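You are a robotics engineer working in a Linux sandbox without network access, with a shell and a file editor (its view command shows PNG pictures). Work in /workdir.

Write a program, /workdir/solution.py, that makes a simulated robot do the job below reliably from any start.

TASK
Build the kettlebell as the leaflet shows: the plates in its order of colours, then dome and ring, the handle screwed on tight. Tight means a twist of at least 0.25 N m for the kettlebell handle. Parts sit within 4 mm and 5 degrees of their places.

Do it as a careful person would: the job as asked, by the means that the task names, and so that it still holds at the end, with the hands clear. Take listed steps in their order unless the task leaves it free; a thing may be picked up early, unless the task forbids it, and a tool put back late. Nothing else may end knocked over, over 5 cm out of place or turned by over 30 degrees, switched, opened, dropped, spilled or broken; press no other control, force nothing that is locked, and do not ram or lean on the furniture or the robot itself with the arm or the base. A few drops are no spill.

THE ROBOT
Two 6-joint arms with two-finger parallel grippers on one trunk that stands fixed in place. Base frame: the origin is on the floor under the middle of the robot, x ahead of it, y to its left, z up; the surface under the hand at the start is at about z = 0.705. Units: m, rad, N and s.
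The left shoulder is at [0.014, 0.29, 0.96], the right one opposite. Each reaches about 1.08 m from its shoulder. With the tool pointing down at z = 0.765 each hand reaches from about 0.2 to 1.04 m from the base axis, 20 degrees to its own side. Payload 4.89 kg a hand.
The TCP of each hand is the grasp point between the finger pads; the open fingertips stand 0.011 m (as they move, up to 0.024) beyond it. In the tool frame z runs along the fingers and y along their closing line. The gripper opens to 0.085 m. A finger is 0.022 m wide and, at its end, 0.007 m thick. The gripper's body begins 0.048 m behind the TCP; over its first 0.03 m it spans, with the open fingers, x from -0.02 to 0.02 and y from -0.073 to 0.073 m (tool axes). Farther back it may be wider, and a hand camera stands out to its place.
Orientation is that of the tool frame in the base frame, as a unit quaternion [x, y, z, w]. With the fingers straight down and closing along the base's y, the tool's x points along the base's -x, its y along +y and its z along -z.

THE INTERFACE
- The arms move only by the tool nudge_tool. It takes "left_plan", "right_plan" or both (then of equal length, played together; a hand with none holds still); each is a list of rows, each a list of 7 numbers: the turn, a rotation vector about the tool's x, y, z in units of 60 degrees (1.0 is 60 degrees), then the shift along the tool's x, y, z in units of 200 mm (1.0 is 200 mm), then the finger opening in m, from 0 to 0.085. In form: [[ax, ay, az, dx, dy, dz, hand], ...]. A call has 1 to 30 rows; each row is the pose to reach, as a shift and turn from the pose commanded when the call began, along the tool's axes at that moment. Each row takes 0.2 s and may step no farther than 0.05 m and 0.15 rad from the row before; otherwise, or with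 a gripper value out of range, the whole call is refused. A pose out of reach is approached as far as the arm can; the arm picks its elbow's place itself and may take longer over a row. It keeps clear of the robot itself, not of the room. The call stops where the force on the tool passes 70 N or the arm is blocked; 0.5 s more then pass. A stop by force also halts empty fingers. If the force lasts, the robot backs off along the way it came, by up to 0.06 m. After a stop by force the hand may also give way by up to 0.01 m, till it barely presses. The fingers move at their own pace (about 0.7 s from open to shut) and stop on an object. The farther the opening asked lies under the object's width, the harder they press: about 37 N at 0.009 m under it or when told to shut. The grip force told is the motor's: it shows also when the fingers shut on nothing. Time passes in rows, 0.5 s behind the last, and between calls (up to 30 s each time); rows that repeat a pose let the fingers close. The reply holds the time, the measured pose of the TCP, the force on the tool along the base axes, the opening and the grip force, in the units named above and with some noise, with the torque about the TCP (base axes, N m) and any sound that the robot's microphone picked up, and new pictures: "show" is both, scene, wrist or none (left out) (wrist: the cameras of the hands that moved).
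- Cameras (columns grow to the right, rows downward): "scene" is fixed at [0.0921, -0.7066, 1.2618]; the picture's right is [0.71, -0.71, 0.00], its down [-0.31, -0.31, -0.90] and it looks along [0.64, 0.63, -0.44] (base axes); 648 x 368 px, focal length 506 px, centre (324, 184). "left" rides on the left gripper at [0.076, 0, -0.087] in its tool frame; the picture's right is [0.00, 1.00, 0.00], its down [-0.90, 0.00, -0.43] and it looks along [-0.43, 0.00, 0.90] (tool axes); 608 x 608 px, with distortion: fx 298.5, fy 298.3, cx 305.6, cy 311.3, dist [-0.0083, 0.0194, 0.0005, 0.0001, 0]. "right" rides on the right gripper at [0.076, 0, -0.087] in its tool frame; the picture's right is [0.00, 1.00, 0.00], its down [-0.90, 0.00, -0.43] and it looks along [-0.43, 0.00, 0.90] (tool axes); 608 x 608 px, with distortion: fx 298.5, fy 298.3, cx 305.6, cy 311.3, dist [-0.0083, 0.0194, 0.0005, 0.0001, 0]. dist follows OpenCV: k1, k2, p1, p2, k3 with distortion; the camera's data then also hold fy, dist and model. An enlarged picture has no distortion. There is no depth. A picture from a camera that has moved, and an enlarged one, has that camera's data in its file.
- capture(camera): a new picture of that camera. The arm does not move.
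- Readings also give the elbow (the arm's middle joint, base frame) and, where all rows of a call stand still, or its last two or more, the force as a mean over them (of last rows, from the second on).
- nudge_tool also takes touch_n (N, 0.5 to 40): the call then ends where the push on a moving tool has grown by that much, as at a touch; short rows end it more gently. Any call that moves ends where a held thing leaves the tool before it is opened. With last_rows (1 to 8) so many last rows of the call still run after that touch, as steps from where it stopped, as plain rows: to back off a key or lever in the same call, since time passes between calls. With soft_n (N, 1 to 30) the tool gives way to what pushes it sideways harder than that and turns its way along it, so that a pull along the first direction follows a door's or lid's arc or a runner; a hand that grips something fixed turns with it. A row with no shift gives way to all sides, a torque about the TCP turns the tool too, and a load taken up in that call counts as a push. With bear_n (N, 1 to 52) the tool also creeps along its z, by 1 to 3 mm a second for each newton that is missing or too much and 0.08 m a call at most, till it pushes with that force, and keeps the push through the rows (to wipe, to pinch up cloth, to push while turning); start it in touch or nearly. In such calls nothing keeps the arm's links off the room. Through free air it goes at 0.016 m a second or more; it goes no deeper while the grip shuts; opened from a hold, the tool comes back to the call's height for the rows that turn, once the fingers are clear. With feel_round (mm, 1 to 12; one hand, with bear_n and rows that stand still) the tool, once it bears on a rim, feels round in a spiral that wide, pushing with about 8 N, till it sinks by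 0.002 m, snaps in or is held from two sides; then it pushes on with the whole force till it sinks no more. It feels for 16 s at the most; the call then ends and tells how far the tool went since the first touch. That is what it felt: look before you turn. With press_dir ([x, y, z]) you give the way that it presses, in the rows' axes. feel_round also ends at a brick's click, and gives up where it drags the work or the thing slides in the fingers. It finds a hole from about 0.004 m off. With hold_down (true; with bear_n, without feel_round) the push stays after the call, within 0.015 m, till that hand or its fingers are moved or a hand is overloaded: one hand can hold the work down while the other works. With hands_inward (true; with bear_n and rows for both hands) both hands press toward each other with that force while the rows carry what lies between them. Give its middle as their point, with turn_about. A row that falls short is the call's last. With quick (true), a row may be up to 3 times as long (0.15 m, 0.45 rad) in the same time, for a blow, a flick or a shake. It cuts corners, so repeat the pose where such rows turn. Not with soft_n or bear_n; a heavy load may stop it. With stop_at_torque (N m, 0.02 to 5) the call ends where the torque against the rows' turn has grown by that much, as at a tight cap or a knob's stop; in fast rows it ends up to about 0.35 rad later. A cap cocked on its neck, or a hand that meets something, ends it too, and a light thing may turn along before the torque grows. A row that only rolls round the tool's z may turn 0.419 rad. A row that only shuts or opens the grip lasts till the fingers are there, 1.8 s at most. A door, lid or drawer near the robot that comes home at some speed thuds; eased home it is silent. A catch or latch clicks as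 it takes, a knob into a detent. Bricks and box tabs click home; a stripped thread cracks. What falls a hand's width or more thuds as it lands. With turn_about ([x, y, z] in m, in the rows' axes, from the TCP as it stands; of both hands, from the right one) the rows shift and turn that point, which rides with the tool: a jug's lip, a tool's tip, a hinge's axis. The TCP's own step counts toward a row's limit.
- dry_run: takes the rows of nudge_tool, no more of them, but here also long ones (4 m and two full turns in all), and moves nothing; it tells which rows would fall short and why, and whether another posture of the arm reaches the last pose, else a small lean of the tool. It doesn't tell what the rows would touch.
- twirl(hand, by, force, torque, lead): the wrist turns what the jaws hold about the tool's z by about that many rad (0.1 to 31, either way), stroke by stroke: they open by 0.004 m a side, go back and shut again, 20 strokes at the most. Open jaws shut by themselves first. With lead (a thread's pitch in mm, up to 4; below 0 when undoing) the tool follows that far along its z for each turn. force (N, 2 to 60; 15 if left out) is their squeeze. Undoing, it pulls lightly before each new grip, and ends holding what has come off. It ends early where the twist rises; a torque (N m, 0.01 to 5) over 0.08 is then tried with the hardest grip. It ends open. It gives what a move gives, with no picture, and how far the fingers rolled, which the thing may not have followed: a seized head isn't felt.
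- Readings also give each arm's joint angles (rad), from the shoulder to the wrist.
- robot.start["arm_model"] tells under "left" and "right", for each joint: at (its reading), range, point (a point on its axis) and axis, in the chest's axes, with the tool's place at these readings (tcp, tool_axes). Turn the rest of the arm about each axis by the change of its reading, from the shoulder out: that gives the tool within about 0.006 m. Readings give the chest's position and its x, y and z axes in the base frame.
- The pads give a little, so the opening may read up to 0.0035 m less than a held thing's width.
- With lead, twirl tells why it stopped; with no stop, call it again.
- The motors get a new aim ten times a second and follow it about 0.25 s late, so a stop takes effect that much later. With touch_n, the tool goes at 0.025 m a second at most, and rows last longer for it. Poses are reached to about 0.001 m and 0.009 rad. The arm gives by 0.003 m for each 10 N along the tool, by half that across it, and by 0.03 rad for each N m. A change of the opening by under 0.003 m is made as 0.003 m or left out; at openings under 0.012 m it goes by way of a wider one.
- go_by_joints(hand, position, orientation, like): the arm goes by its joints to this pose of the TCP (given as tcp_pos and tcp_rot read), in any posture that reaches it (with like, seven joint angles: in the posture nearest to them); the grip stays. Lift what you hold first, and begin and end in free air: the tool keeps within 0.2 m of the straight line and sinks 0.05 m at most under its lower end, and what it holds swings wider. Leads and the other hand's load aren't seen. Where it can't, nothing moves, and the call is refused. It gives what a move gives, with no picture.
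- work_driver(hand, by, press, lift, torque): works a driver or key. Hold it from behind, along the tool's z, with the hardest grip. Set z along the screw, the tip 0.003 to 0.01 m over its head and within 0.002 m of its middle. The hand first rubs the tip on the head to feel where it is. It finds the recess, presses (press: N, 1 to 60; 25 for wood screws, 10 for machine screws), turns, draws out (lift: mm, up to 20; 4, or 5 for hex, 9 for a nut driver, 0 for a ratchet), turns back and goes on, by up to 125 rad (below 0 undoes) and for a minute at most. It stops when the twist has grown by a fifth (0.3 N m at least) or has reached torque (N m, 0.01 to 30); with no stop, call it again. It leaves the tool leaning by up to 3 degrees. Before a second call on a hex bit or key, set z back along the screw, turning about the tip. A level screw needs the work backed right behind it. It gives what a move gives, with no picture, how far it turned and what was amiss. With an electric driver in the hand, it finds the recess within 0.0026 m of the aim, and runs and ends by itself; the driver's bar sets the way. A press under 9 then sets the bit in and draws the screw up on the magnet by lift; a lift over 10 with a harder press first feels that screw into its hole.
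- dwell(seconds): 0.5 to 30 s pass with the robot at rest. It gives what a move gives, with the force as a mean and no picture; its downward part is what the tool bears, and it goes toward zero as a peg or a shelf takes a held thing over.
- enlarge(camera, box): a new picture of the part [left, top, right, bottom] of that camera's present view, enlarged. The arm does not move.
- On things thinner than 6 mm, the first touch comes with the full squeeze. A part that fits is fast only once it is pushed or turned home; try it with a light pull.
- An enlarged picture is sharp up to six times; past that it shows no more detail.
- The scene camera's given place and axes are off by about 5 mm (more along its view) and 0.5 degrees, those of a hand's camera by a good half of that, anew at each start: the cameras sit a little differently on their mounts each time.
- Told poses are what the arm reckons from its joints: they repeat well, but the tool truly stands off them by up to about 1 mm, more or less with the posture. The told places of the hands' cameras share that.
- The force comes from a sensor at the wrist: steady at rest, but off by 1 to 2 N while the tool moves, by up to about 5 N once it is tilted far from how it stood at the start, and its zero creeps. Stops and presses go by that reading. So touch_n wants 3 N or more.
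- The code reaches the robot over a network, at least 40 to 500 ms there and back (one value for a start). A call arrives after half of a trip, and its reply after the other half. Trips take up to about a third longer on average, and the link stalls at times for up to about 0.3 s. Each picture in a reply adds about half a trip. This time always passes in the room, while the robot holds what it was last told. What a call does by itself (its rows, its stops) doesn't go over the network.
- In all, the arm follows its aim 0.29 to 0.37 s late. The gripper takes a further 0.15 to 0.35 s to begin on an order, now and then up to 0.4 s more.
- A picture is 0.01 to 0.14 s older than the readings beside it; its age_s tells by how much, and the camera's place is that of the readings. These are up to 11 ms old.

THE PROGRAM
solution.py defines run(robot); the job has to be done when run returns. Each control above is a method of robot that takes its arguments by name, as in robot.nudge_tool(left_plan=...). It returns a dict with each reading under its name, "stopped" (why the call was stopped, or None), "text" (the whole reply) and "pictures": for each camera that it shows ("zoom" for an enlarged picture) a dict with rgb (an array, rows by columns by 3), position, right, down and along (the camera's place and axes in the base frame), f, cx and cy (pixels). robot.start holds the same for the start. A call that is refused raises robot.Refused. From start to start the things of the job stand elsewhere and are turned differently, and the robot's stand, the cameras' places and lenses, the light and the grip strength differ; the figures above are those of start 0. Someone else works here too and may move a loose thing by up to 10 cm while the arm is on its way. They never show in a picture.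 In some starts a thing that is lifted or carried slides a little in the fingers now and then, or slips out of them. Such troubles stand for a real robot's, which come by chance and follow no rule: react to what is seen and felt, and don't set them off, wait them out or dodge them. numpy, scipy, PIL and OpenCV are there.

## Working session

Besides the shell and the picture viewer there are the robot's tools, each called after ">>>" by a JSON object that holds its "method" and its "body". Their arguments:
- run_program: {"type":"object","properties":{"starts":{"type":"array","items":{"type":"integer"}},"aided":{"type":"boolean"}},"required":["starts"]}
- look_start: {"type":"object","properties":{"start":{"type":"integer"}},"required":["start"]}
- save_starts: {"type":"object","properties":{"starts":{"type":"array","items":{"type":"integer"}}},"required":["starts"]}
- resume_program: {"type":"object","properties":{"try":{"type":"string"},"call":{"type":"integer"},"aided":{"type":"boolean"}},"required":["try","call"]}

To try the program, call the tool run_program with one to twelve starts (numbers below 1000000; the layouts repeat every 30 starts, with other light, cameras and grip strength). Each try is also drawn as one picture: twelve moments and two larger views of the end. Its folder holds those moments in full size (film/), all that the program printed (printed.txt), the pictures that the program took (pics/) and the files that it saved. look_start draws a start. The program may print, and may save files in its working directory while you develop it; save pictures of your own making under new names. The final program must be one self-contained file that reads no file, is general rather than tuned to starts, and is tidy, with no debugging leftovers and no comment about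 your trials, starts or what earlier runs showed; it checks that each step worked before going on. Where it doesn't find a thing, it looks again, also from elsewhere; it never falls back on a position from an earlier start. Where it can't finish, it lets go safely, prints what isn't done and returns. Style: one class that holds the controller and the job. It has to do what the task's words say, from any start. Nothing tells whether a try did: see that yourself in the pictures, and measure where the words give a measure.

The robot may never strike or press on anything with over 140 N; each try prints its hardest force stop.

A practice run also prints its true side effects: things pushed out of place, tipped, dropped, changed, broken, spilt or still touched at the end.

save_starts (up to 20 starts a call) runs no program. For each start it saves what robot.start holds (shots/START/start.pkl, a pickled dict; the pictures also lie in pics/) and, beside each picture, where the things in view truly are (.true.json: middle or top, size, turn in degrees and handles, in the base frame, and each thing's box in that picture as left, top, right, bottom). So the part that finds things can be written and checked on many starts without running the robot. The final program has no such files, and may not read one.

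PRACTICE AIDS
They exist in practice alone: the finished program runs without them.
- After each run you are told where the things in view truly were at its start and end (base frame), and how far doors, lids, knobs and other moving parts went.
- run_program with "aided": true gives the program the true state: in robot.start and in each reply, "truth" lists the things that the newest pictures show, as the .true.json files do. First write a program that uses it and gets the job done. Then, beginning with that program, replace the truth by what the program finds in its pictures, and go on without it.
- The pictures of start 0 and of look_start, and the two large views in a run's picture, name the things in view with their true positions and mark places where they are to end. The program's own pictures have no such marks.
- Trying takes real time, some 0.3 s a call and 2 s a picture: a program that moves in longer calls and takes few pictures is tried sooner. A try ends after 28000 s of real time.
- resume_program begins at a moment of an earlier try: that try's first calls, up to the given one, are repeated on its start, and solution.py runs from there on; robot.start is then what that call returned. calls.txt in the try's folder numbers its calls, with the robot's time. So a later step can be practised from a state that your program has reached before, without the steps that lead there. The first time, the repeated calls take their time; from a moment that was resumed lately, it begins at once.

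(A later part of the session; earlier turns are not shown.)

```bash
cd /workdir && ls && wc -l core.py job.py final.py solution.py && cat mk.sh && cat job.py
```

```text
base.py
core.py
dbg.py
dev.py
e1.py
e2.py
final.py
job.py
job_v1.py
job_v2.py
lint.py
mk.sh
montage.py
pics
pics.py
runs
shots
show.py
solution.py
start0
t1.py
t10.py
t11.py
t12.py
t13.py
t14.py
t15.py
t2.py
t3.py
t4.py
t5.py
t6.py
t6b.py
t7.py
t8.py
t9.py
tmp
vis.py
   217 core.py
   767 job.py
   984 final.py
  1052 solution.py
  3020 total
#!/bin/bash
cd /workdir; cat core.py job.py > final.py; if [ "$1" = clean ]; then cp final.py solution.py; else cat final.py dev.py > solution.py; fi; python3 -c "import solution"


# ---------------------------------------------------------------- the kit

TABLE, TRAY, FOOT_TOP, ROD_TOP = 0.705, 0.709, 0.727, 0.900
THICK, ROD_WIDTH = 0.016, 0.012
RADII = {'yellow': 0.0555, 'green': 0.0635, 'blue': 0.0695, 'red': 0.0725}
PLATES = {c: lathe(c, (r - 0.0015, -0.008), (r, -0.0065), (r, 0.0065), (r - 0.0015, 0.008)) for c, r in RADII.items()}
FOOT = lathe('dark', (0.044, 0), (0.052, 0.0205), (0.0505, 0.022))
TIP = lathe('pale', (0.006, 0.190), (0.00375, 0.195))
DOME = lathe('dark', (0.0475, 0), (0.0475, 0.003), (0.022, 0.030))
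DOME_RIM, DOME_HOLE = lathe('dark', (0.0475, 0), (0.0475, 0.003)), lathe('dark', (0.0068, 0.030))
RING = lathe('orange', (0.021, 0), (0.021, 0.012), (0.020, 0.013))
HANDLE = bent_tube('dark', 0.0115, (0.018, 0.024), (0.0545, 0.0468), (0.060, 0.058), (0.0605, 0.078),
                   (0.0555, 0.0912), (0.048, 0.098), (0.039, 0.101))
NECK = lathe('dark', (0.021, 0), (0.021, 0.026))
SHEET = (0.42, 0.306)
LEAFLET = {'tone': 'paper', 'cloud': np.array([(0, y * SHEET[0], z * SHEET[1]) for y in (-0.5, 0.5) for z in (0, 1)])}

# What the left hand takes from above. held: its outlines in the hand; width: where it is gripped;
# rise: the TCP over its underside; play: the lean at which it still goes on the rod.
PARTS = {
    'dome': Record(shape=DOME, held=[DOME_RIM, DOME_HOLE], height=0.030, width=0.044, opening=0.070, rise=0.035,
                   play=0.06),
    'ring': Record(shape=RING, held=[RING], height=0.013, width=0.042, opening=0.062, rise=0.024, play=0.1),
    'handle': Record(shape=HANDLE, held=[HANDLE, NECK], height=0.116, width=0.024, opening=0.060, rise=0.104,
                     play=0.05)}

# The arms' room for these grips, and the twist (N m) that the handle is tightened to.
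LEFT_BASE, LEFT_REACH, RIGHT_NEAREST = np.array([0.06, 0.42]), 0.84, 0.49
TIGHT = 0.5

FLAT = frame([1, 0, 0], [0, 1, 0])
STILL = (np.zeros(3), np.zeros(3))


def downward(yaw):
    """Fingers down, with the camera on the side opposite to the yaw."""
    return frame(-UP, -heading(yaw))


def yaw_of(R):
    """The yaw of the left hand pointing down, counted within the range of its wrist."""
    return (np.arctan2(-R[0, 1], R[1, 1]) + 3.6) % (2 * np.pi) - 3.6


def forward(yaw, pitch=0.17):
    """Fingers ahead and a little down, with the camera on top."""
    return frame(heading(yaw) * np.cos(pitch) - UP * np.sin(pitch), UP)


def on_edge(yaw):
    return frame(heading(yaw + np.pi / 2), UP)


def propped(yaw, lean=0.52):
    return turn(UP * yaw) @ turn([0, lean, 0])


def standing(z):
    """Places an upright thing by x, y and, if given, yaw."""
    return lambda x: (turn(UP * np.sum(x[2:])), at(x, z))


def apart(a, b):
    return np.hypot(a[0] - b[0], a[1] - b[1])


def offset(plate, point):
    """How far the point lies from a plate on edge: along the plate and across it."""
    return abs((point - plate.centre) @ turn(UP * plate.yaw))[:2]


def within_reach(place, z):
    """That place at height z, drawn in as far as the left arm needs up there."""
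    return at(place, z) + unit(at(LEFT_BASE - place[:2], 0)) * max(apart(place, LEFT_BASE) - LEFT_REACH, 0)


def check(condition, fault):
    if not condition:
        raise RuntimeError(fault)


class KettlebellBuilder:
    """The right hand threads the plates under the left camera; the left hand adds dome, ring and handle."""

    def __init__(self, robot):
        self.robot = robot
        self.faults = (RuntimeError, ValueError, IndexError, robot.Refused)
        self.state = dict(robot.start)
        self.opening, self.mount, self.rig, self.gains = {}, {}, {}, {}
        for hand in ('left', 'right'):
            picture = robot.start['pictures'][hand]
            p, R = self.pose(hand)
            view = mounted(picture, np.zeros(6))
            gripper_grey = np.median(picture['rgb'][580:600, 270:340].reshape(-1, 3), 0) + 4
            self.gains[hand] = (gripper_grey.mean() / gripper_grey).astype(np.float32)
            self.rig[hand] = dict(view, eye=(view['eye'] - p) @ R, axes=R.T @ view['axes'])
            self.opening[hand], self.mount[hand] = 0.085, np.zeros(6)
        self.order = []                         # the plates' colours, from the foot up
        self.rod = None                         # where the rod stands
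        self.top = (FOOT, TABLE)                # the uppermost thing on it, and at what height
        self.height = FOOT_TOP                  # where the next part comes to rest
        self.rack = []                          # the plates still on edge
        self.places = dict.fromkeys(PARTS)      # x, y and yaw of the parts still to go on
        self.misses = []                        # (shape, place) of sightings that a closer look refuted
        self.taken_at = {}                      # each hand's pose at its last pick
        self.depth = 0.055                      # from the right TCP to the held plate's middle
        self.torque = 0.0                       # the twist that the handle has taken

    # ------------------------------------------------------------ moving

    def pose(self, hand):
        return np.array(self.state[hand + '_tcp_pos']), Rotation.from_quat(self.state[hand + '_tcp_rot']).as_matrix()

    def shifted(self, hand, by):
        p, R = self.pose(hand)
        return p + by, R

    def lifted(self, hand, z):
        p, R = self.pose(hand)
        return at(p, max(p[2], z)), R

    def play(self, hand, rows, **options):
        """Plays (turn, shift) rows given in the tool's axes; gives the reason if they were stopped."""
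        plan = [[*map(float, np.append(w * 3 / np.pi, d / 0.2)), self.opening[hand]] for w, d in rows]
        self.state.update(self.robot.nudge_tool(**{hand + '_plan': plan}, show='none', **options))
        return self.state['stopped']

    def move(self, hand, *way, step=0.04, **options):
        """Follows straight lines through the (position, rotation) poses; gives the reason if stopped."""
        p, R = origin, axes = self.pose(hand)
        poses = []
        for q, Q in way:
            w = Rotation.from_matrix(R.T @ Q).as_rotvec()
            n = int(max(np.linalg.norm(q - p) / step, np.linalg.norm(w) / 0.13)) + 1
            poses += [(p + (q - p) * k / n, R @ turn(w * k / n)) for k in range(1, n + 1)]
            p, R = q, Q
        poses.append(poses[-1])
        for k in range(0, len(poses), 30):
            rows = [(Rotation.from_matrix(axes.T @ Q).as_rotvec(), (q - origin) @ axes) for q, Q in poses[k:k + 30]]
            if self.play(hand, rows, **options):
                break
            origin, axes = poses[k:k + 30][-1]
        return self.state['stopped']

    def go(self, hand, *way, **options):
        """A move that has to arrive."""
        check(not self.move(hand, *way, **options), f'the {hand} hand was stopped on its way')
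        check(np.linalg.norm(self.pose(hand)[0] - way[-1][0]) < 0.012, f'the {hand} hand fell short')

    def ease(self, hand, *way, touch=12):
        """A slow move among things, which ends at a touch."""
        self.go(hand, *way, step=0.02, touch_n=touch)

    def travel(self, hand, pose, z):
        """Rises to z, crosses over there and comes to the pose."""
        p, R = first = self.lifted(hand, z)
        way = [first, (at(pose[0], max(pose[0][2], z)), pose[1]), pose]
        yaws = yaw_of(R), yaw_of(pose[1])
        if hand == 'left' and abs(yaws[0] - yaws[1]) > 2.5:
            way.insert(1, ((p + way[1][0]) / 2, downward(np.mean(yaws))))
        self.go(hand, *way)

    def park_right(self):
        self.travel('right', (np.array([0.5, -0.3, 1.0]), forward(0)), 0.95)

    def set_fingers(self, hand, opening):
        self.opening[hand] = opening
        self.play(hand, [STILL] * 2)

    def holds(self, hand, width):
        return self.opening[hand] == 0 and abs(self.state[hand + '_opening'] - width) < 0.005

    def carries(self, hand):
        """Whether the fingers are shut on a part, and not on the rod or on nothing."""
        return self.opening[hand] == 0 and self.state[hand + '_opening'] > ROD_WIDTH + 0.0015

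    def grasp(self, hand, width, name):
        self.set_fingers(hand, 0.0)
        if not self.holds(hand, width):
            self.play(hand, [STILL] * 4)
        if not self.holds(hand, width):
            self.set_fingers(hand, self.state[hand + '_opening'] + 0.012)
            raise RuntimeError(f'the fingers did not get the {name}')

    def back_off(self):
        """Brings both hands up into free air, with whatever part they still carry."""
        for hand, z in (('left', 1.03), ('right', 0.95)):
            if self.opening[hand] == 0 and not self.carries(hand):
                self.set_fingers(hand, 0.025)
            p, R = self.pose(hand)
            if hand == 'right' and not self.carries(hand) and p[2] < 0.93:
                back = np.clip(p[0] - RIGHT_NEAREST, 0, 0.07)
                self.move(hand, (p - back * unit(at(R[:, 2], 0)), R), step=0.01)
            if p[2] < z:
                self.move(hand, self.lifted(hand, z), step=0.015)

    # ------------------------------------------------------------ looking

    def aimed(self, hand, eye, target, side, off=0.26):
        """The pose with the camera at eye, on that side of the tool, and the target off the tool's axis by off."""
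        R = frame(np.subtract(target, eye), side) @ turn([0, off, 0])
        return eye - R @ self.rig[hand]['eye'], R

    def look(self, hand, point=None, radius=None):
        """A picture from that hand, enlarged to the given ball if there is one."""
        if point is None:
            picture = self.robot.capture(camera=hand)['pictures'][hand]
        else:
            p, R = self.pose(hand)
            rig = self.rig[hand]
            view = dict(rig, eye=p + R @ rig['eye'], axes=R @ rig['axes'])
            size = min(rig['rgb'].shape[:2])
            half = int(np.clip(radius * scale(view, point), size / 12, size / 2))
            u, v = np.clip(project(view, point), half, size - half).astype(int).tolist()
            picture = self.robot.enlarge(camera=hand, box=[u - half, v - half, u + half, v + half])['pictures']['zoom']
        return mounted(dict(picture, gains=self.gains[hand]), self.mount[hand])

    def survey(self, hand, x, y):
        """A wide view of the table from over that spot, with the fingers cut off."""
        side = [-1, 0, 0] if hand == 'left' else UP
        self.travel(hand, self.aimed(hand, np.array([x, y, 1.22]), [0.76, y, TABLE], side, 0.1), 0.96)
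        view = self.look(hand)
        return dict(view, rgb=view['rgb'][:350])

    def spot(self, view, shape, centre, shun=None):
        """The best match (x, y, yaw) for an upright thing round centre, or None."""
        turns = [turn(UP * a) for a in np.radians(np.arange(0, 180, 10) if shape is HANDLE else [0])]
        best, match = 1.12, None
        for score, place, R in search(view, shape, centre, (0.25, 0.3), turns)[:6]:
            found, quality, _ = fit([(view, shape)], standing(centre[2]), [*place[:2], np.arctan2(R[1, 0], R[0, 0])],
                                    [0.01, 0.01, 0.1], 0.006, 0.003)
            merit = score + quality - 0.3 * sum(s is shape and apart(x, found) < 0.02 for s, x in self.misses)
            if merit > best and (shun is None or apart(found, shun) > 0.08):
                best, match = merit, found
        return match

    def confirm(self, there, shape, place, name):
        """The check by a closer look; a place that fails it counts for less in later searches."""
        if not there:
            self.misses.append((shape, place))
        check(there, f'the {name} is not where it was seen')

    def find_stack(self, hand='left'):
        """Searches the table for the foot, or for what lies uppermost on it, and gives that thing's place."""
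        shape, z = self.top
        for x, y in ((0.58, 0.1), (0.52, 0.0), (0.62, 0.2)):
            place = self.spot(self.survey(hand, x, y if hand == 'left' else -y), shape, np.array([0.75, 0.05, z]))
            if place is not None:
                self.rod = at(place, 0)
                return place
        raise RuntimeError('the foot was not found')

    def top_seen(self, view, reach=0.008):
        """The place of the stack's top near where it is expected, and how well its outline shows."""
        shape, z = self.top
        place, quality, _ = fit([(view, shape)], standing(z), self.rod[:2], [0.01] * 2, reach, 0.003)
        return at(place, 0), quality

    def tip_seen(self, view):
        """The place of the rod's tip near where it is expected, or None."""
        start = search(view, TIP, at(self.rod, TABLE), (0.004, 0.004), band=0.0008)[0][1]
        place, quality, _ = fit([(view, TIP)], standing(TABLE), start[:2], [0.002] * 2, 0.0012, 0.0008)
        return at(place, 0) if quality > 0.3 else None

    def over_rod(self, yaw=np.pi / 2, off=0.17, z=1.13):
        return self.aimed('left', at(self.rod, z), self.rod, -heading(yaw), off)

    def beside_rod(self):
        return self.aimed('right', at(self.rod, 1.08) - 0.26 * heading(0.2), at(self.rod, 0.95), UP)

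    def view_rod(self, hand, z, radius):
        """A close view of the rod at that height: from above with the left hand, from the side with the right."""
        pose = self.over_rod() if hand == 'left' else self.beside_rod()
        if np.linalg.norm(self.pose(hand)[0] - pose[0]) > 0.003:
            self.travel(hand, pose, 0.96)
        return self.look(hand, at(self.rod, z), radius)

    def watch_rod(self, hand='left'):
        """Measures where the rod stands, also if it has been moved."""
        for _ in range(4):
            view = self.view_rod(hand, self.top[1], 0.085)
            place, quality = self.top_seen(view)
            if quality < 0.4:
                self.find_stack(hand)
            elif apart(place, self.rod) > (0.003 if hand == 'left' else 0.005):
                self.rod = place
            else:
                tip = self.tip_seen(view) if hand == 'left' else None
                if tip is not None and apart(tip, place) < 0.002:
                    self.rod = tip
                return
        raise RuntimeError('the rod could not be made out')

    def plates_seen(self, view):
        """The plates on edge that the view seems to show, without second sightings of the same."""
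        turns, hits, plates = [on_edge(a) for a in np.radians(np.arange(-40, 41, 10))], [], []
        for colour, shape in PLATES.items():
< truncated lines 346-517 >
...'right'] = 0.025
        self.travel('right', (at(plate.centre - 0.15 * R[:, 2], 0.9), R), 0.94)
        self.ease('right', (plate.centre - 0.125 * R[:, 2], R))

        def place(x):
            return on_edge(plate.yaw), plate.centre + x[0] * heading(plate.yaw) + x[1] * R[:, 1]

        x, quality, _ = fit([(self.look('right', plate.centre, 0.1), PLATES[colour])], place, [0, 0], [0.003, 0.02],
                            0.016, 0.002)
        check(quality > 0.5, f'the {colour} plate is not where it was seen')
        grip = place(x)[1] - self.depth * R[:, 2]
        if self.move('right', (grip - 0.05 * R[:, 2], R), (grip, R), step=0.02, touch_n=7):
            check(apart(self.pose('right')[0], grip) < 0.006, 'something is in the way of the fingers')
            grip = self.pose('right')[0] - 0.0015 * R[:, 2]
            self.go('right', (grip, R))
        self.grasp('right', THICK, 'plate')
        self.taken_at['right'] = grip, R
        self.go('right', (grip + 0.05 * UP, R), step=0.015)
        self.go('right', (at(grip, 0.96), R))
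        check(self.holds('right', THICK), 'the plate slipped out')
        self.rack = others

    def centre_plate(self, colour):
        """Steers the held plate's middle over the rod, as the left camera sees it; gives the TCP's place for that."""
        self.go('right', *[(at(self.rod, z) - self.depth * heading(0), FLAT) for z in (0.935, 0.922)])
        for _ in range(6):
            p = self.pose('right')[0]
            view = self.look('left', at(self.rod, p[2]), 0.11)
            start = search(view, PLATES[colour], at(self.rod, p[2]), (0.06, 0.06), band=0.003)[0][1]
            found, quality, _ = fit([(view, PLATES[colour])], lambda x: (LEVEL, x), start, [0.005] * 3, 0.005, 0.001)
            check(quality > 0.35 and self.holds('right', THICK), 'the held plate is not seen over the rod')
            error = at(self.rod - found, 0)
            if np.linalg.norm(error) < 0.0008:
                return p + error
            self.go('right', (p + error, FLAT))
        return self.pose('right')[0]

    def lower_on_rod(self, hand, pose, entry, touch):
        """Lowers the held part to the pose, giving way sideways; feels for the hole if it lands above entry."""
        goal, R = pose
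        for _ in range(4):
            before = np.array(self.state[hand + '_force'])
            if not self.move(hand, (goal, R), step=0.02, touch_n=touch):
                return
            p = self.pose(hand)[0]
            if p[2] > entry:
                self.play(hand, [STILL] * 2, bear_n=8, feel_round=6, press_dir=(-UP @ R).tolist())
                p = self.pose(hand)[0]
                check(p[2] < entry, 'the hole did not meet the rod')
            elif p[2] < goal[2] + 0.006:
                return
            goal = at(p + 0.00015 * (self.state[hand + '_force'] - before), goal[2])
        raise RuntimeError('the part jams on the rod')

    def add_plate(self, colour):
        """Threads a plate on the rod and lets it go as low as the lower finger allows."""
        if not self.holds('right', THICK):
            self.make_room()
            self.take_plate(colour)
        y = min(self.pose('right')[0][1], self.rod[1] - 0.15)
        self.go('right', (np.array([self.rod[0] - self.depth, y, 0.95]), FLAT))
        self.watch_rod()
        p = self.centre_plate(colour)
        self.go('right', (at(p, 0.916), FLAT))
        z = max(0.772, self.height + 0.031)
        self.lower_on_rod('right', (at(p, z), FLAT), ROD_TOP + 0.004, 10)
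        check(self.tip_seen(self.view_rod('left', z, 0.085)) is not None, 'the rod is not through the plate')
        self.set_fingers('right', 0.024)
        self.go('right', self.shifted('right', -0.07 * heading(0)), step=0.01)
        self.go('right', self.lifted('right', 0.94))

    # ------------------------------------------------------------ dome, ring and handle

    def grip_yaw(self, name):
        """The left hand's yaw for that part: across the handle's bar, or else farthest from the other things."""
        place, part = self.places[name], PARTS[name]
        if part.shape is HANDLE:
            return place[2] % np.pi - np.pi
        things = [lathe('', *[(0.075, z) for z in np.arange(TABLE, self.height, 0.02)])['cloud'] + self.rod]
        for other, x in self.places.items():
            if other != name and x is not None:
                R, t = standing(TRAY)(x)
                things.append(PARTS[other].shape.get('cloud', HANDLE['spine']) @ R.T + t)
        fingers = [(0, side * (part.opening / 2 + 0.008), z) for side in (-1, 1) for z in (0.015, -0.01)]
        body = [(x, y, z) for x in (-0.02, 0.02) for y in np.linspace(-0.07, 0.07, 7) for z in (-0.035, -0.07)]
        hand, things = np.array(fingers + body + [(0.076, 0, -0.07), (-0.06, 0, -0.1)]), np.vstack(things)

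        def merit(yaw):
            points = hand @ downward(yaw).T + at(place, TRAY + part.rise)
            return min(np.linalg.norm(points[:, None] - things, axis=2).min(), 0.05) - 0.004 * abs(yaw)

        return max(np.radians(np.arange(-120, 121, 10)), key=merit)

    def grip_part(self, name, z):
        """Takes a closer look at the part, which stands at that height, and grips it from above."""
        place, part, R = self.places[name], PARTS[name], downward(self.grip_yaw(name))
        over = z + part.rise + 0.05
        self.opening['left'] = part.opening
        self.travel('left', (within_reach(place, max(over, 0.96)), R), 0.96)
        self.go('left', (at(place, max(over, 0.88)), R))
        if part.shape is not HANDLE:
            self.ease('left', (at(place, z + 0.1), R))
        found, quality, _ = fit([(self.look('left'), part.shape)], standing(z), place, [0.01, 0.01, 0.1], 0.008, 0.002)
        self.confirm(quality > 0.52, part.shape, place, name)
        if part.shape is HANDLE:
            R = turn(UP * (found[2] - place[2])) @ R
        grip = at(found, z + part.rise)
        self.ease('left', (grip + 0.045 * UP, R), (grip, R), touch=8)
        self.grasp('left', part.width, name)

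    def take_part(self, name):
        """Finds the dome, the ring or the handle and lifts it."""
        self.make_room()
        self.park_right()
        self.survey_parts(name)
        self.grip_part(name, TRAY)
        grip, R = self.taken_at['left'] = self.pose('left')
        self.go('left', (grip + 0.04 * UP, R), step=0.015)
        self.go('left', (within_reach(grip, 0.84 + PARTS[name].rise), R))
        check(self.holds('left', PARTS[name].width), f'the {name} slipped out')

    def held_place(self, name, view):
        """The middle of the held part's underside, and the part's lean about the fingers' closing line."""
        part, (p, R) = PARTS[name], self.pose('left')
        upright = frame(UP, np.cross(UP, R[:, 1]))

        def place(x):
            Q = upright @ turn([0, x[3], 0])
            return Q, p + upright @ x[:3] - part.rise * Q[:, 2]

        across, fine = (0.0001, 0.003) if part.shape is HANDLE else (0.001, 0.0015)
        x, quality, _ = fit([(view, shape) for shape in part.held], place, np.zeros(4), [0.005, across, 0.005, 0.05],
                            0.012, fine)
        check(quality > 0.3 and self.holds('left', part.width), f'the {name} is not seen in the hand')
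        return place(x)[1], upright[:, 1] * x[3]

    def set_on_rod(self, name, look, rest):
        """Brings the held part upright over the rod, as look() shows it, and lowers its underside to rest."""
        for _ in range(3):
            view = look()
            place, quality = self.top_seen(view)
            check(quality > 0.25 and apart(place, self.rod) < 0.005, 'the stack is not where it was seen')
            under, lean = self.held_place(name, view)
            upright = np.linalg.norm(lean) < PARTS[name].play
            righting, (p, R) = LEVEL if upright else turn(-lean), self.pose('left')
            arm, R = righting @ (p - under), righting @ R
            self.go('left', (at(self.rod, ROD_TOP + 0.008) + arm, R))
            if upright:
                break
        self.lower_on_rod('left', (at(self.rod, rest) + arm, R), ROD_TOP - 0.004 + arm[2], 6)

    def add_cap(self, name):
        """Puts the dome or the ring on the rod."""
        part = PARTS[name]
        if not self.holds('left', part.width):
            self.take_part(name)
        self.watch_rod()
        self.go('left', (at(self.rod, ROD_TOP + 0.018 + part.rise), downward(np.pi / 2)))
        self.set_on_rod(name, lambda: self.look('left'), self.height - 0.003)
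        self.set_fingers('left', part.opening)

    def add_handle(self):
        """Sets the handle on the rod's thread, as the right camera sees it from the side."""
        part, R = PARTS['handle'], downward(np.pi / 2 + 0.2)
        if not self.holds('left', part.width):
            self.watch_rod()
            self.take_part('handle')
        z = ROD_TOP + 0.024 + part.rise
        self.travel('left', (at(self.rod, z), R), z)
        self.watch_rod('right')
        self.go('left', (at(self.rod, z), R))
        self.set_on_rod('handle', lambda: self.view_rod('right', 0.95, 0.13), self.height + 0.002)
        self.top = (HANDLE, self.height + 0.003)

    def twist(self, angle, step, **options):
        """Turns the left hand clockwise about the rod."""
        p, R = self.pose('left')
        n = int(angle / step) + 1
        rows = [(-UP @ R * angle * k / n, np.zeros(3)) for k in range(1, n + 1)]
        return self.play('left', rows, turn_about=((at(self.rod, p[2]) - p) @ R).tolist(), **options)

    def run_down(self):
        """Turns the handle by half turns till it resists."""
        part = PARTS['handle']
        for _ in range(14):
            angle = np.clip(self.state['left_joint angles'][-1] + 2.55, 0.2, 4.1)
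            stopped = self.twist(angle, 0.14, bear_n=6, stop_at_torque=0.2)
            check(self.holds('left', part.width), 'the handle left the fingers')
            if stopped:
                return
            self.set_fingers('left', part.opening)
            yaw, grip = yaw_of(self.pose('left')[1]), at(self.rod, self.top[1] + part.rise)
            self.go('left', *[(grip + 0.046 * UP, downward(yaw + a)) for a in (0, np.pi / 2, np.pi)])
            self.ease('left', (grip, downward(yaw + np.pi)))
            self.grasp('left', part.width, 'handle')
        raise RuntimeError('the handle turns without end')

    def tighten(self):
        """Turns on in small steps till the wrist feels the twist hold at rest."""
        for _ in range(20):
            self.twist(0.03, 0.02)
            self.state.update(self.robot.dwell(seconds=0.6))
            self.torque = self.state['left_moment'][2]
            if self.torque > TIGHT:
                return

    def screw_handle(self):
        part = PARTS['handle']
        if not self.holds('left', part.width):
            self.places['handle'] = self.find_stack()
            self.grip_part('handle', self.top[1])
            self.rod = at(self.pose('left')[0], 0)
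        try:
            self.run_down()
            self.tighten()
        finally:
            self.set_fingers('left', part.opening)
            self.places['handle'] = np.append(self.rod[:2], yaw_of(self.pose('left')[1]))
        self.go('left', self.shifted('left', 0.046 * UP))

    # ------------------------------------------------------------ the job

    def seated(self, hand, shape, z, height):
        """Checks from above that the part lies on the stack, and then counts it in."""
        if self.carries(hand):
            return False
        found, quality, _ = fit([(self.view_rod('left', z, 0.085), shape)], lambda x: (LEVEL, x), at(self.rod, z),
                                [0.005, 0.005, 0.02], 0.005, 0.002)
        if quality < 0.4 or apart(found, self.rod) > 0.004 or abs(found[2] - z) > 0.012:
            return False
        self.top, self.height = (shape, z), self.height + height
        return True

    def screwed_home(self):
        """Checks that the handle took the twist and, from the side, that it sits on the ring."""
        if self.torque < 0.8 * TIGHT:
            return False
        view = self.view_rod('right', 0.93, 0.11)
        (z, _), quality, _ = fit([(view, HANDLE), (view, NECK)], lambda x: (turn(UP * x[1]), at(self.rod, x[0])),
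                                 [self.height, self.places['handle'][2]], [0.005, 0.1], 0.008, 0.003)
        return quality > 0.3 and z < self.height + 0.003

    def attempt(self, what, step, *args, done=None):
        """Runs a step till it has worked; done, if given, checks that from the outside."""
        for again in range(6):
            try:
                if again:
                    self.back_off()
                    if done and done():
                        return
                step(*args)
                check(done is None or done(), 'it does not sit in its place')
                return
            except self.faults as fault:
                print(f'Trouble with {what}: {fault}.')
        raise RuntimeError(what)

    def build(self):
        self.attempt('turning the right hand', self.turn_right_hand_forward)
        self.attempt('reading the leaflet', self.read_leaflet)
        self.attempt('finding the foot', self.set_up)
        for number, colour in enumerate(self.order, 1):
            self.attempt(f'plate {number} ({colour})', self.add_plate, colour,
                         done=lambda: self.seated('right', PLATES[colour], self.height + THICK / 2, THICK))
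        for name in ('dome', 'ring'):
            self.attempt(f'the {name}', self.add_cap, name,
                         done=lambda: self.seated('left', PARTS[name].shape, self.height, PARTS[name].height))
            del self.places[name]
        self.attempt('setting on the handle', self.add_handle)
        self.attempt('screwing the handle tight', self.screw_handle, done=self.screwed_home)

    def clear_hands(self):
        """Sets anything still carried down where it was taken from, and draws both hands back."""
        self.back_off()
        for hand, (p, R) in self.taken_at.items():
            if self.carries(hand):
                self.travel(hand, (p + 0.06 * UP, R), max(p[2] + 0.15, 0.96))
                self.move(hand, (p - 0.004 * UP, R), step=0.02, touch_n=6)
                self.set_fingers(hand, self.state[hand + '_opening'] + 0.009)
                self.back_off()
        self.park_right()
        self.travel('left', (np.array([0.52, 0.35, 1.08]), downward(0)), 1.03)

    def run(self):
        try:
            self.build()
            print(f'The kettlebell is built; its handle took a twist of {self.torque:.2f} N m.')
        except RuntimeError as step:
            print(f'Not done: {step} and all the steps after it.')
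        try:
            self.clear_hands()
        except self.faults as fault:
            print(f'The hands could not be drawn back fully: {fault}.')


def run(robot):
    KettlebellBuilder(robot).run()
```

```bash
cd /workdir && sed -n 340,522p job.py
```

```text
        """Puts the right arm into the posture in which its fingers point ahead."""
        self.travel('right', (np.array([0.48, -0.40, 1.08]), downward(0)), 1.0)
        self.state.update(self.robot.go_by_joints(
            hand='right', position=[0.55, -0.3, 1.0], like=[0, 0, 0, 2.0, 0.4, -1.57, 0],
            orientation=Rotation.from_matrix(forward(0, 0)).as_quat().tolist()))
        check(self.pose('right')[1][0, 2] > 0.95, 'the right hand does not point ahead')

    def read_leaflet(self):
        """Reads the plates' colours from the part shown in the corner of each of the steps 2 to 8."""
        turns = [propped(a) for a in np.radians(np.arange(-35, 36, 5))]
        for y in (0.3, 0.12, 0.45):
            self.travel('left', self.aimed('left', np.array([0.62, y, 1.2]), [1.05, y, 0.85], -UP), 1.0)
            view = self.look('left')
            _, place, R = search(view, LEAFLET, np.array([1.0, y, TABLE]), (0.25, 0.5), turns, band=0.01)[0]
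            x, quality, _ = fit([(view, LEAFLET)], lambda p: (propped(*p[3:]), p[:3]),
                                [*place, np.arctan2(-R[0, 1], R[1, 1]), 0.52], [0.02] * 3 + [0.1] * 2, 0.02, 0.004)
            R = propped(*x[3:])
            view = self.look('left', x[:3] + R[:, 2] * SHEET[1] / 2, 0.25)

            def patch(across, down, half):
                a, b = np.meshgrid(np.linspace(-half, half, 25), np.linspace(-half, half, 25))
                points = np.stack([0 * a, (0.5 - across) * SHEET[0] + a, (1 - down) * SHEET[1] + b], -1)
                uv = project(view, points @ R.T + x[:3])
                return np.nan_to_num([sample(view['rgb'][..., c].astype(float), uv).ravel() for c in range(3)])

            paper = np.median(patch(0.5, 0.5, 0.13), axis=1, keepdims=True) + 1
            order = [colour_of(patch(0.188 + 0.191 * (k % 5), 0.133 + 0.287 * (k // 5), 0.01) / paper, RADII)
                     for k in range(1, 8)]
            if quality > 0.4 and all(order):
                self.order = order
                print('The leaflet shows:', ', '.join(order))
                return
        raise RuntimeError('the leaflet could not be read')

    def crowding(self, spot, margin):
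        """By how much a foot at that spot would be out of a hand's reach or too near other things."""
        lacks = [apart(spot, LEFT_BASE) - LEFT_REACH + margin / 2, RIGHT_NEAREST + 0.11 + margin - spot[0]]
        for plate in self.rack:
            lacks += [0.128 + margin - offset(plate, spot)[1], plate.centre[0] - 0.15 + margin - spot[0]]
        lacks += [(0.16 if name == 'handle' else 0.12) + margin - apart(spot, x)
                  for name, x in self.places.items() if x is not None]
        return max(lacks + [0])

    def make_room(self):
        """Shifts the foot by its rod, by as little as will do, if the hands could not work round it."""
        if self.crowding(self.rod, 0) == 0:
            return
        steps = np.arange(-0.2, 0.2, 0.004)
        goal = min((self.rod + [x, y, 0] for x in steps for y in steps),
                   key=lambda spot: 10 * self.crowding(spot, 0.024) + apart(spot, self.rod))
        R, z = forward(0), np.clip(self.height + 0.025, 0.79, 0.893)
        self.opening['right'] = 0.04
        self.travel('right', (at(self.rod, 0.93) - 0.17 * heading(0), R), 0.95)
        place, quality = self.top_seen(self.look('right'), 0.015)
        if quality < 0.3:
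            self.find_stack('right')
            raise RuntimeError('the foot is not where it was seen')
        grip, goal = at((place + self.rod) / 2, z), at(goal, z)
        self.ease('right', (grip - 0.09 * R[:, 2], R), (grip, R), touch=6)
        self.grasp('right', ROD_WIDTH, 'rod')
        self.go('right', (grip + 0.008 * UP, R), (goal + 0.008 * UP, R), (goal, R), step=0.005)
        check(self.holds('right', ROD_WIDTH), 'the rod slipped out')
        self.rod = at(goal, 0)
        self.set_fingers('right', 0.04)
        self.ease('right', (goal - 0.06 * heading(0), R))
        self.go('right', (goal - 0.13 * heading(0), R), (at(goal, 0.95) - 0.15 * heading(0), R))

    def calibrate(self, hand, sights, free):
        """Fits the camera's mount, and the foot's place within free, to outlines of the foot and the rod's tip."""
        found = []
        for view, shape in sights:
            start = search(view, shape, at(self.rod, TABLE), (0.012, 0.012), band=0.001)[0][1]
            _, quality, (edge,) = fit([(view, shape)], lambda x: (LEVEL, x), start, [0.005] * 3,
                                      0.004 if shape is FOOT else 0.0012, 0.0008)
            found += [edge] if quality > 0.25 else []
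        self.confirm(len(found) >= 0.75 * len(sights), FOOT, self.rod, 'foot')

        def errors(x):
            return [misfit(f, LEVEL, at(x[6:], TABLE), mounted(f['view'], x[:6])) for f in found]

        guess, spread = np.append(np.zeros(6), self.rod[:2]), np.array([0.003] * 3 + [0.005] * 3 + [free] * 2)
        x = guess
        for tolerance in (0.003, 0.0005):
            x = least_squares(lambda y: np.append(0.2 * softened(found, np.concatenate(errors(y)) / tolerance),
                                                  (y - guess) / spread), x, x_scale=spread).x
        check(max(np.median(abs(e)) for e in errors(x)) < 0.002, 'the views of the foot do not agree')
        self.mount[hand], self.rod = x[:6], at(x[6:], 0)

    def set_up(self):
        """Finds the foot and learns from it how both hand cameras really sit."""
        self.survey_rack()
        self.find_stack()
        self.survey_parts()
        self.make_room()
        self.park_right()
        sights = []
        for yaw, off, z in ((-1.9, 0, 1.04), (1.2, 0, 1.04), (2.1, 0.55, 1.06), (np.pi / 2, 0.17, 1.13)):
            self.travel('left', self.over_rod(yaw, off, z), 0.95)
            view = self.look('left', at(self.rod, FOOT_TOP), 0.075)
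            self.confirm(search(view, FOOT, at(self.rod, TABLE), (0.016, 0.016))[0][0] > 0.6, FOOT, self.rod, 'foot')
            sights += [(view, FOOT), (view, TIP)]
        self.calibrate('left', sights, 0.02)
        sights = []
        for eye, side, off in (([-0.28, -0.05, 1.04], UP, 0.1), ([-0.19, 0.05, 0.93], [0, 1, 0], 0.3),
                               ([-0.18, 0.0, 0.92], UP, 0.45)):
            self.travel('right', self.aimed('right', self.rod + eye, at(self.rod, FOOT_TOP), side, off), 0.8)
            sights.append((self.look('right', at(self.rod, FOOT_TOP), 0.085), FOOT))
        self.calibrate('right', sights, 0.0002)
        self.survey_rack()

    # ------------------------------------------------------------ plates

    def choose_plate(self, colour):
        """A plate of that colour, by choice one without bigger neighbours, and how near its middle the TCP may go."""
        for x, y in ((0.58, -0.27), (0.55, -0.15), (0.55, -0.38)):
            if not any(p.colour == colour for p in self.rack):
                self.survey_rack(x, y)

        def depth(plate):
            return max([RADII[p.colour] - 0.014 for p in self.rack if apart(p.centre, plate.centre) < 0.06] + [0.05])

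        plates = [p for p in self.rack if p.colour == colour]
        check(plates, f'no {colour} plate was found')
        plate = min(plates, key=lambda p: (depth(p), p.centre[1]))
        return plate, depth(plate)

    def take_plate(self, colour):
        """Pinches a plate from the front and lifts it out of the rack; after a fault the rack is surveyed anew."""
        plate, self.depth = self.choose_plate(colour)
        others, self.rack = [p for p in self.rack if p is not plate], []
        R = forward(plate.yaw)
        self.opening['right'] = 0.025
        self.travel('right', (at(plate.centre - 0.15 * R[:, 2], 0.9), R), 0.94)
        self.ease('right', (plate.centre - 0.125 * R[:, 2], R))

        def place(x):
            return on_edge(plate.yaw), plate.centre + x[0] * heading(plate.yaw) + x[1] * R[:, 1]

        x, quality, _ = fit([(self.look('right', plate.centre, 0.1), PLATES[colour])], place, [0, 0], [0.003, 0.02],
                            0.016, 0.002)
        check(quality > 0.5, f'the {colour} plate is not where it was seen')
        grip = place(x)[1] - self.depth * R[:, 2]
        if self.move('right', (grip - 0.05 * R[:, 2], R), (grip, R), step=0.02, touch_n=7):
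            check(apart(self.pose('right')[0], grip) < 0.006, 'something is in the way of the fingers')
            grip = self.pose('right')[0] - 0.0015 * R[:, 2]
            self.go('right', (grip, R))
        self.grasp('right', THICK, 'plate')
        self.taken_at['right'] = grip, R
        self.go('right', (grip + 0.05 * UP, R), step=0.015)
        self.go('right', (at(grip, 0.96), R))
        check(self.holds('right', THICK), 'the plate slipped out')
        self.rack = others

    def centre_plate(self, colour):
        """Steers the held plate's middle over the rod, as the left camera sees it; gives the TCP's place for that."""
        self.go('right', *[(at(self.rod, z) - self.depth * heading(0), FLAT) for z in (0.935, 0.922)])
        for _ in range(6):
            p = self.pose('right')[0]
            view = self.look('left', at(self.rod, p[2]), 0.11)
            start = search(view, PLATES[colour], at(self.rod, p[2]), (0.06, 0.06), band=0.003)[0][1]
            found, quality, _ = fit([(view, PLATES[colour])], lambda x: (LEVEL, x), start, [0.005] * 3, 0.005, 0.001)
            check(quality > 0.35 and self.holds('right', THICK), 'the held plate is not seen over the rod')
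            error = at(self.rod - found, 0)
            if np.linalg.norm(error) < 0.0008:
                return p + error
            self.go('right', (p + error, FLAT))
        return self.pose('right')[0]

    def lower_on_rod(self, hand, pose, entry, touch):
        """Lowers the held part to the pose, giving way sideways; feels for the hole if it lands above entry."""
        goal, R = pose
        for _ in range(4):
            before = np.array(self.state[hand + '_force'])
            if not self.move(hand, (goal, R), step=0.02, touch_n=touch):
                return
            p = self.pose(hand)[0]
            if p[2] > entry:
                self.play(hand, [STILL] * 2, bear_n=8, feel_round=6, press_dir=(-UP @ R).tolist())
                p = self.pose(hand)[0]
                check(p[2] < entry, 'the hole did not meet the rod')
            elif p[2] < goal[2] + 0.006:
                return
            goal = at(p + 0.00015 * (self.state[hand + '_force'] - before), goal[2])
```

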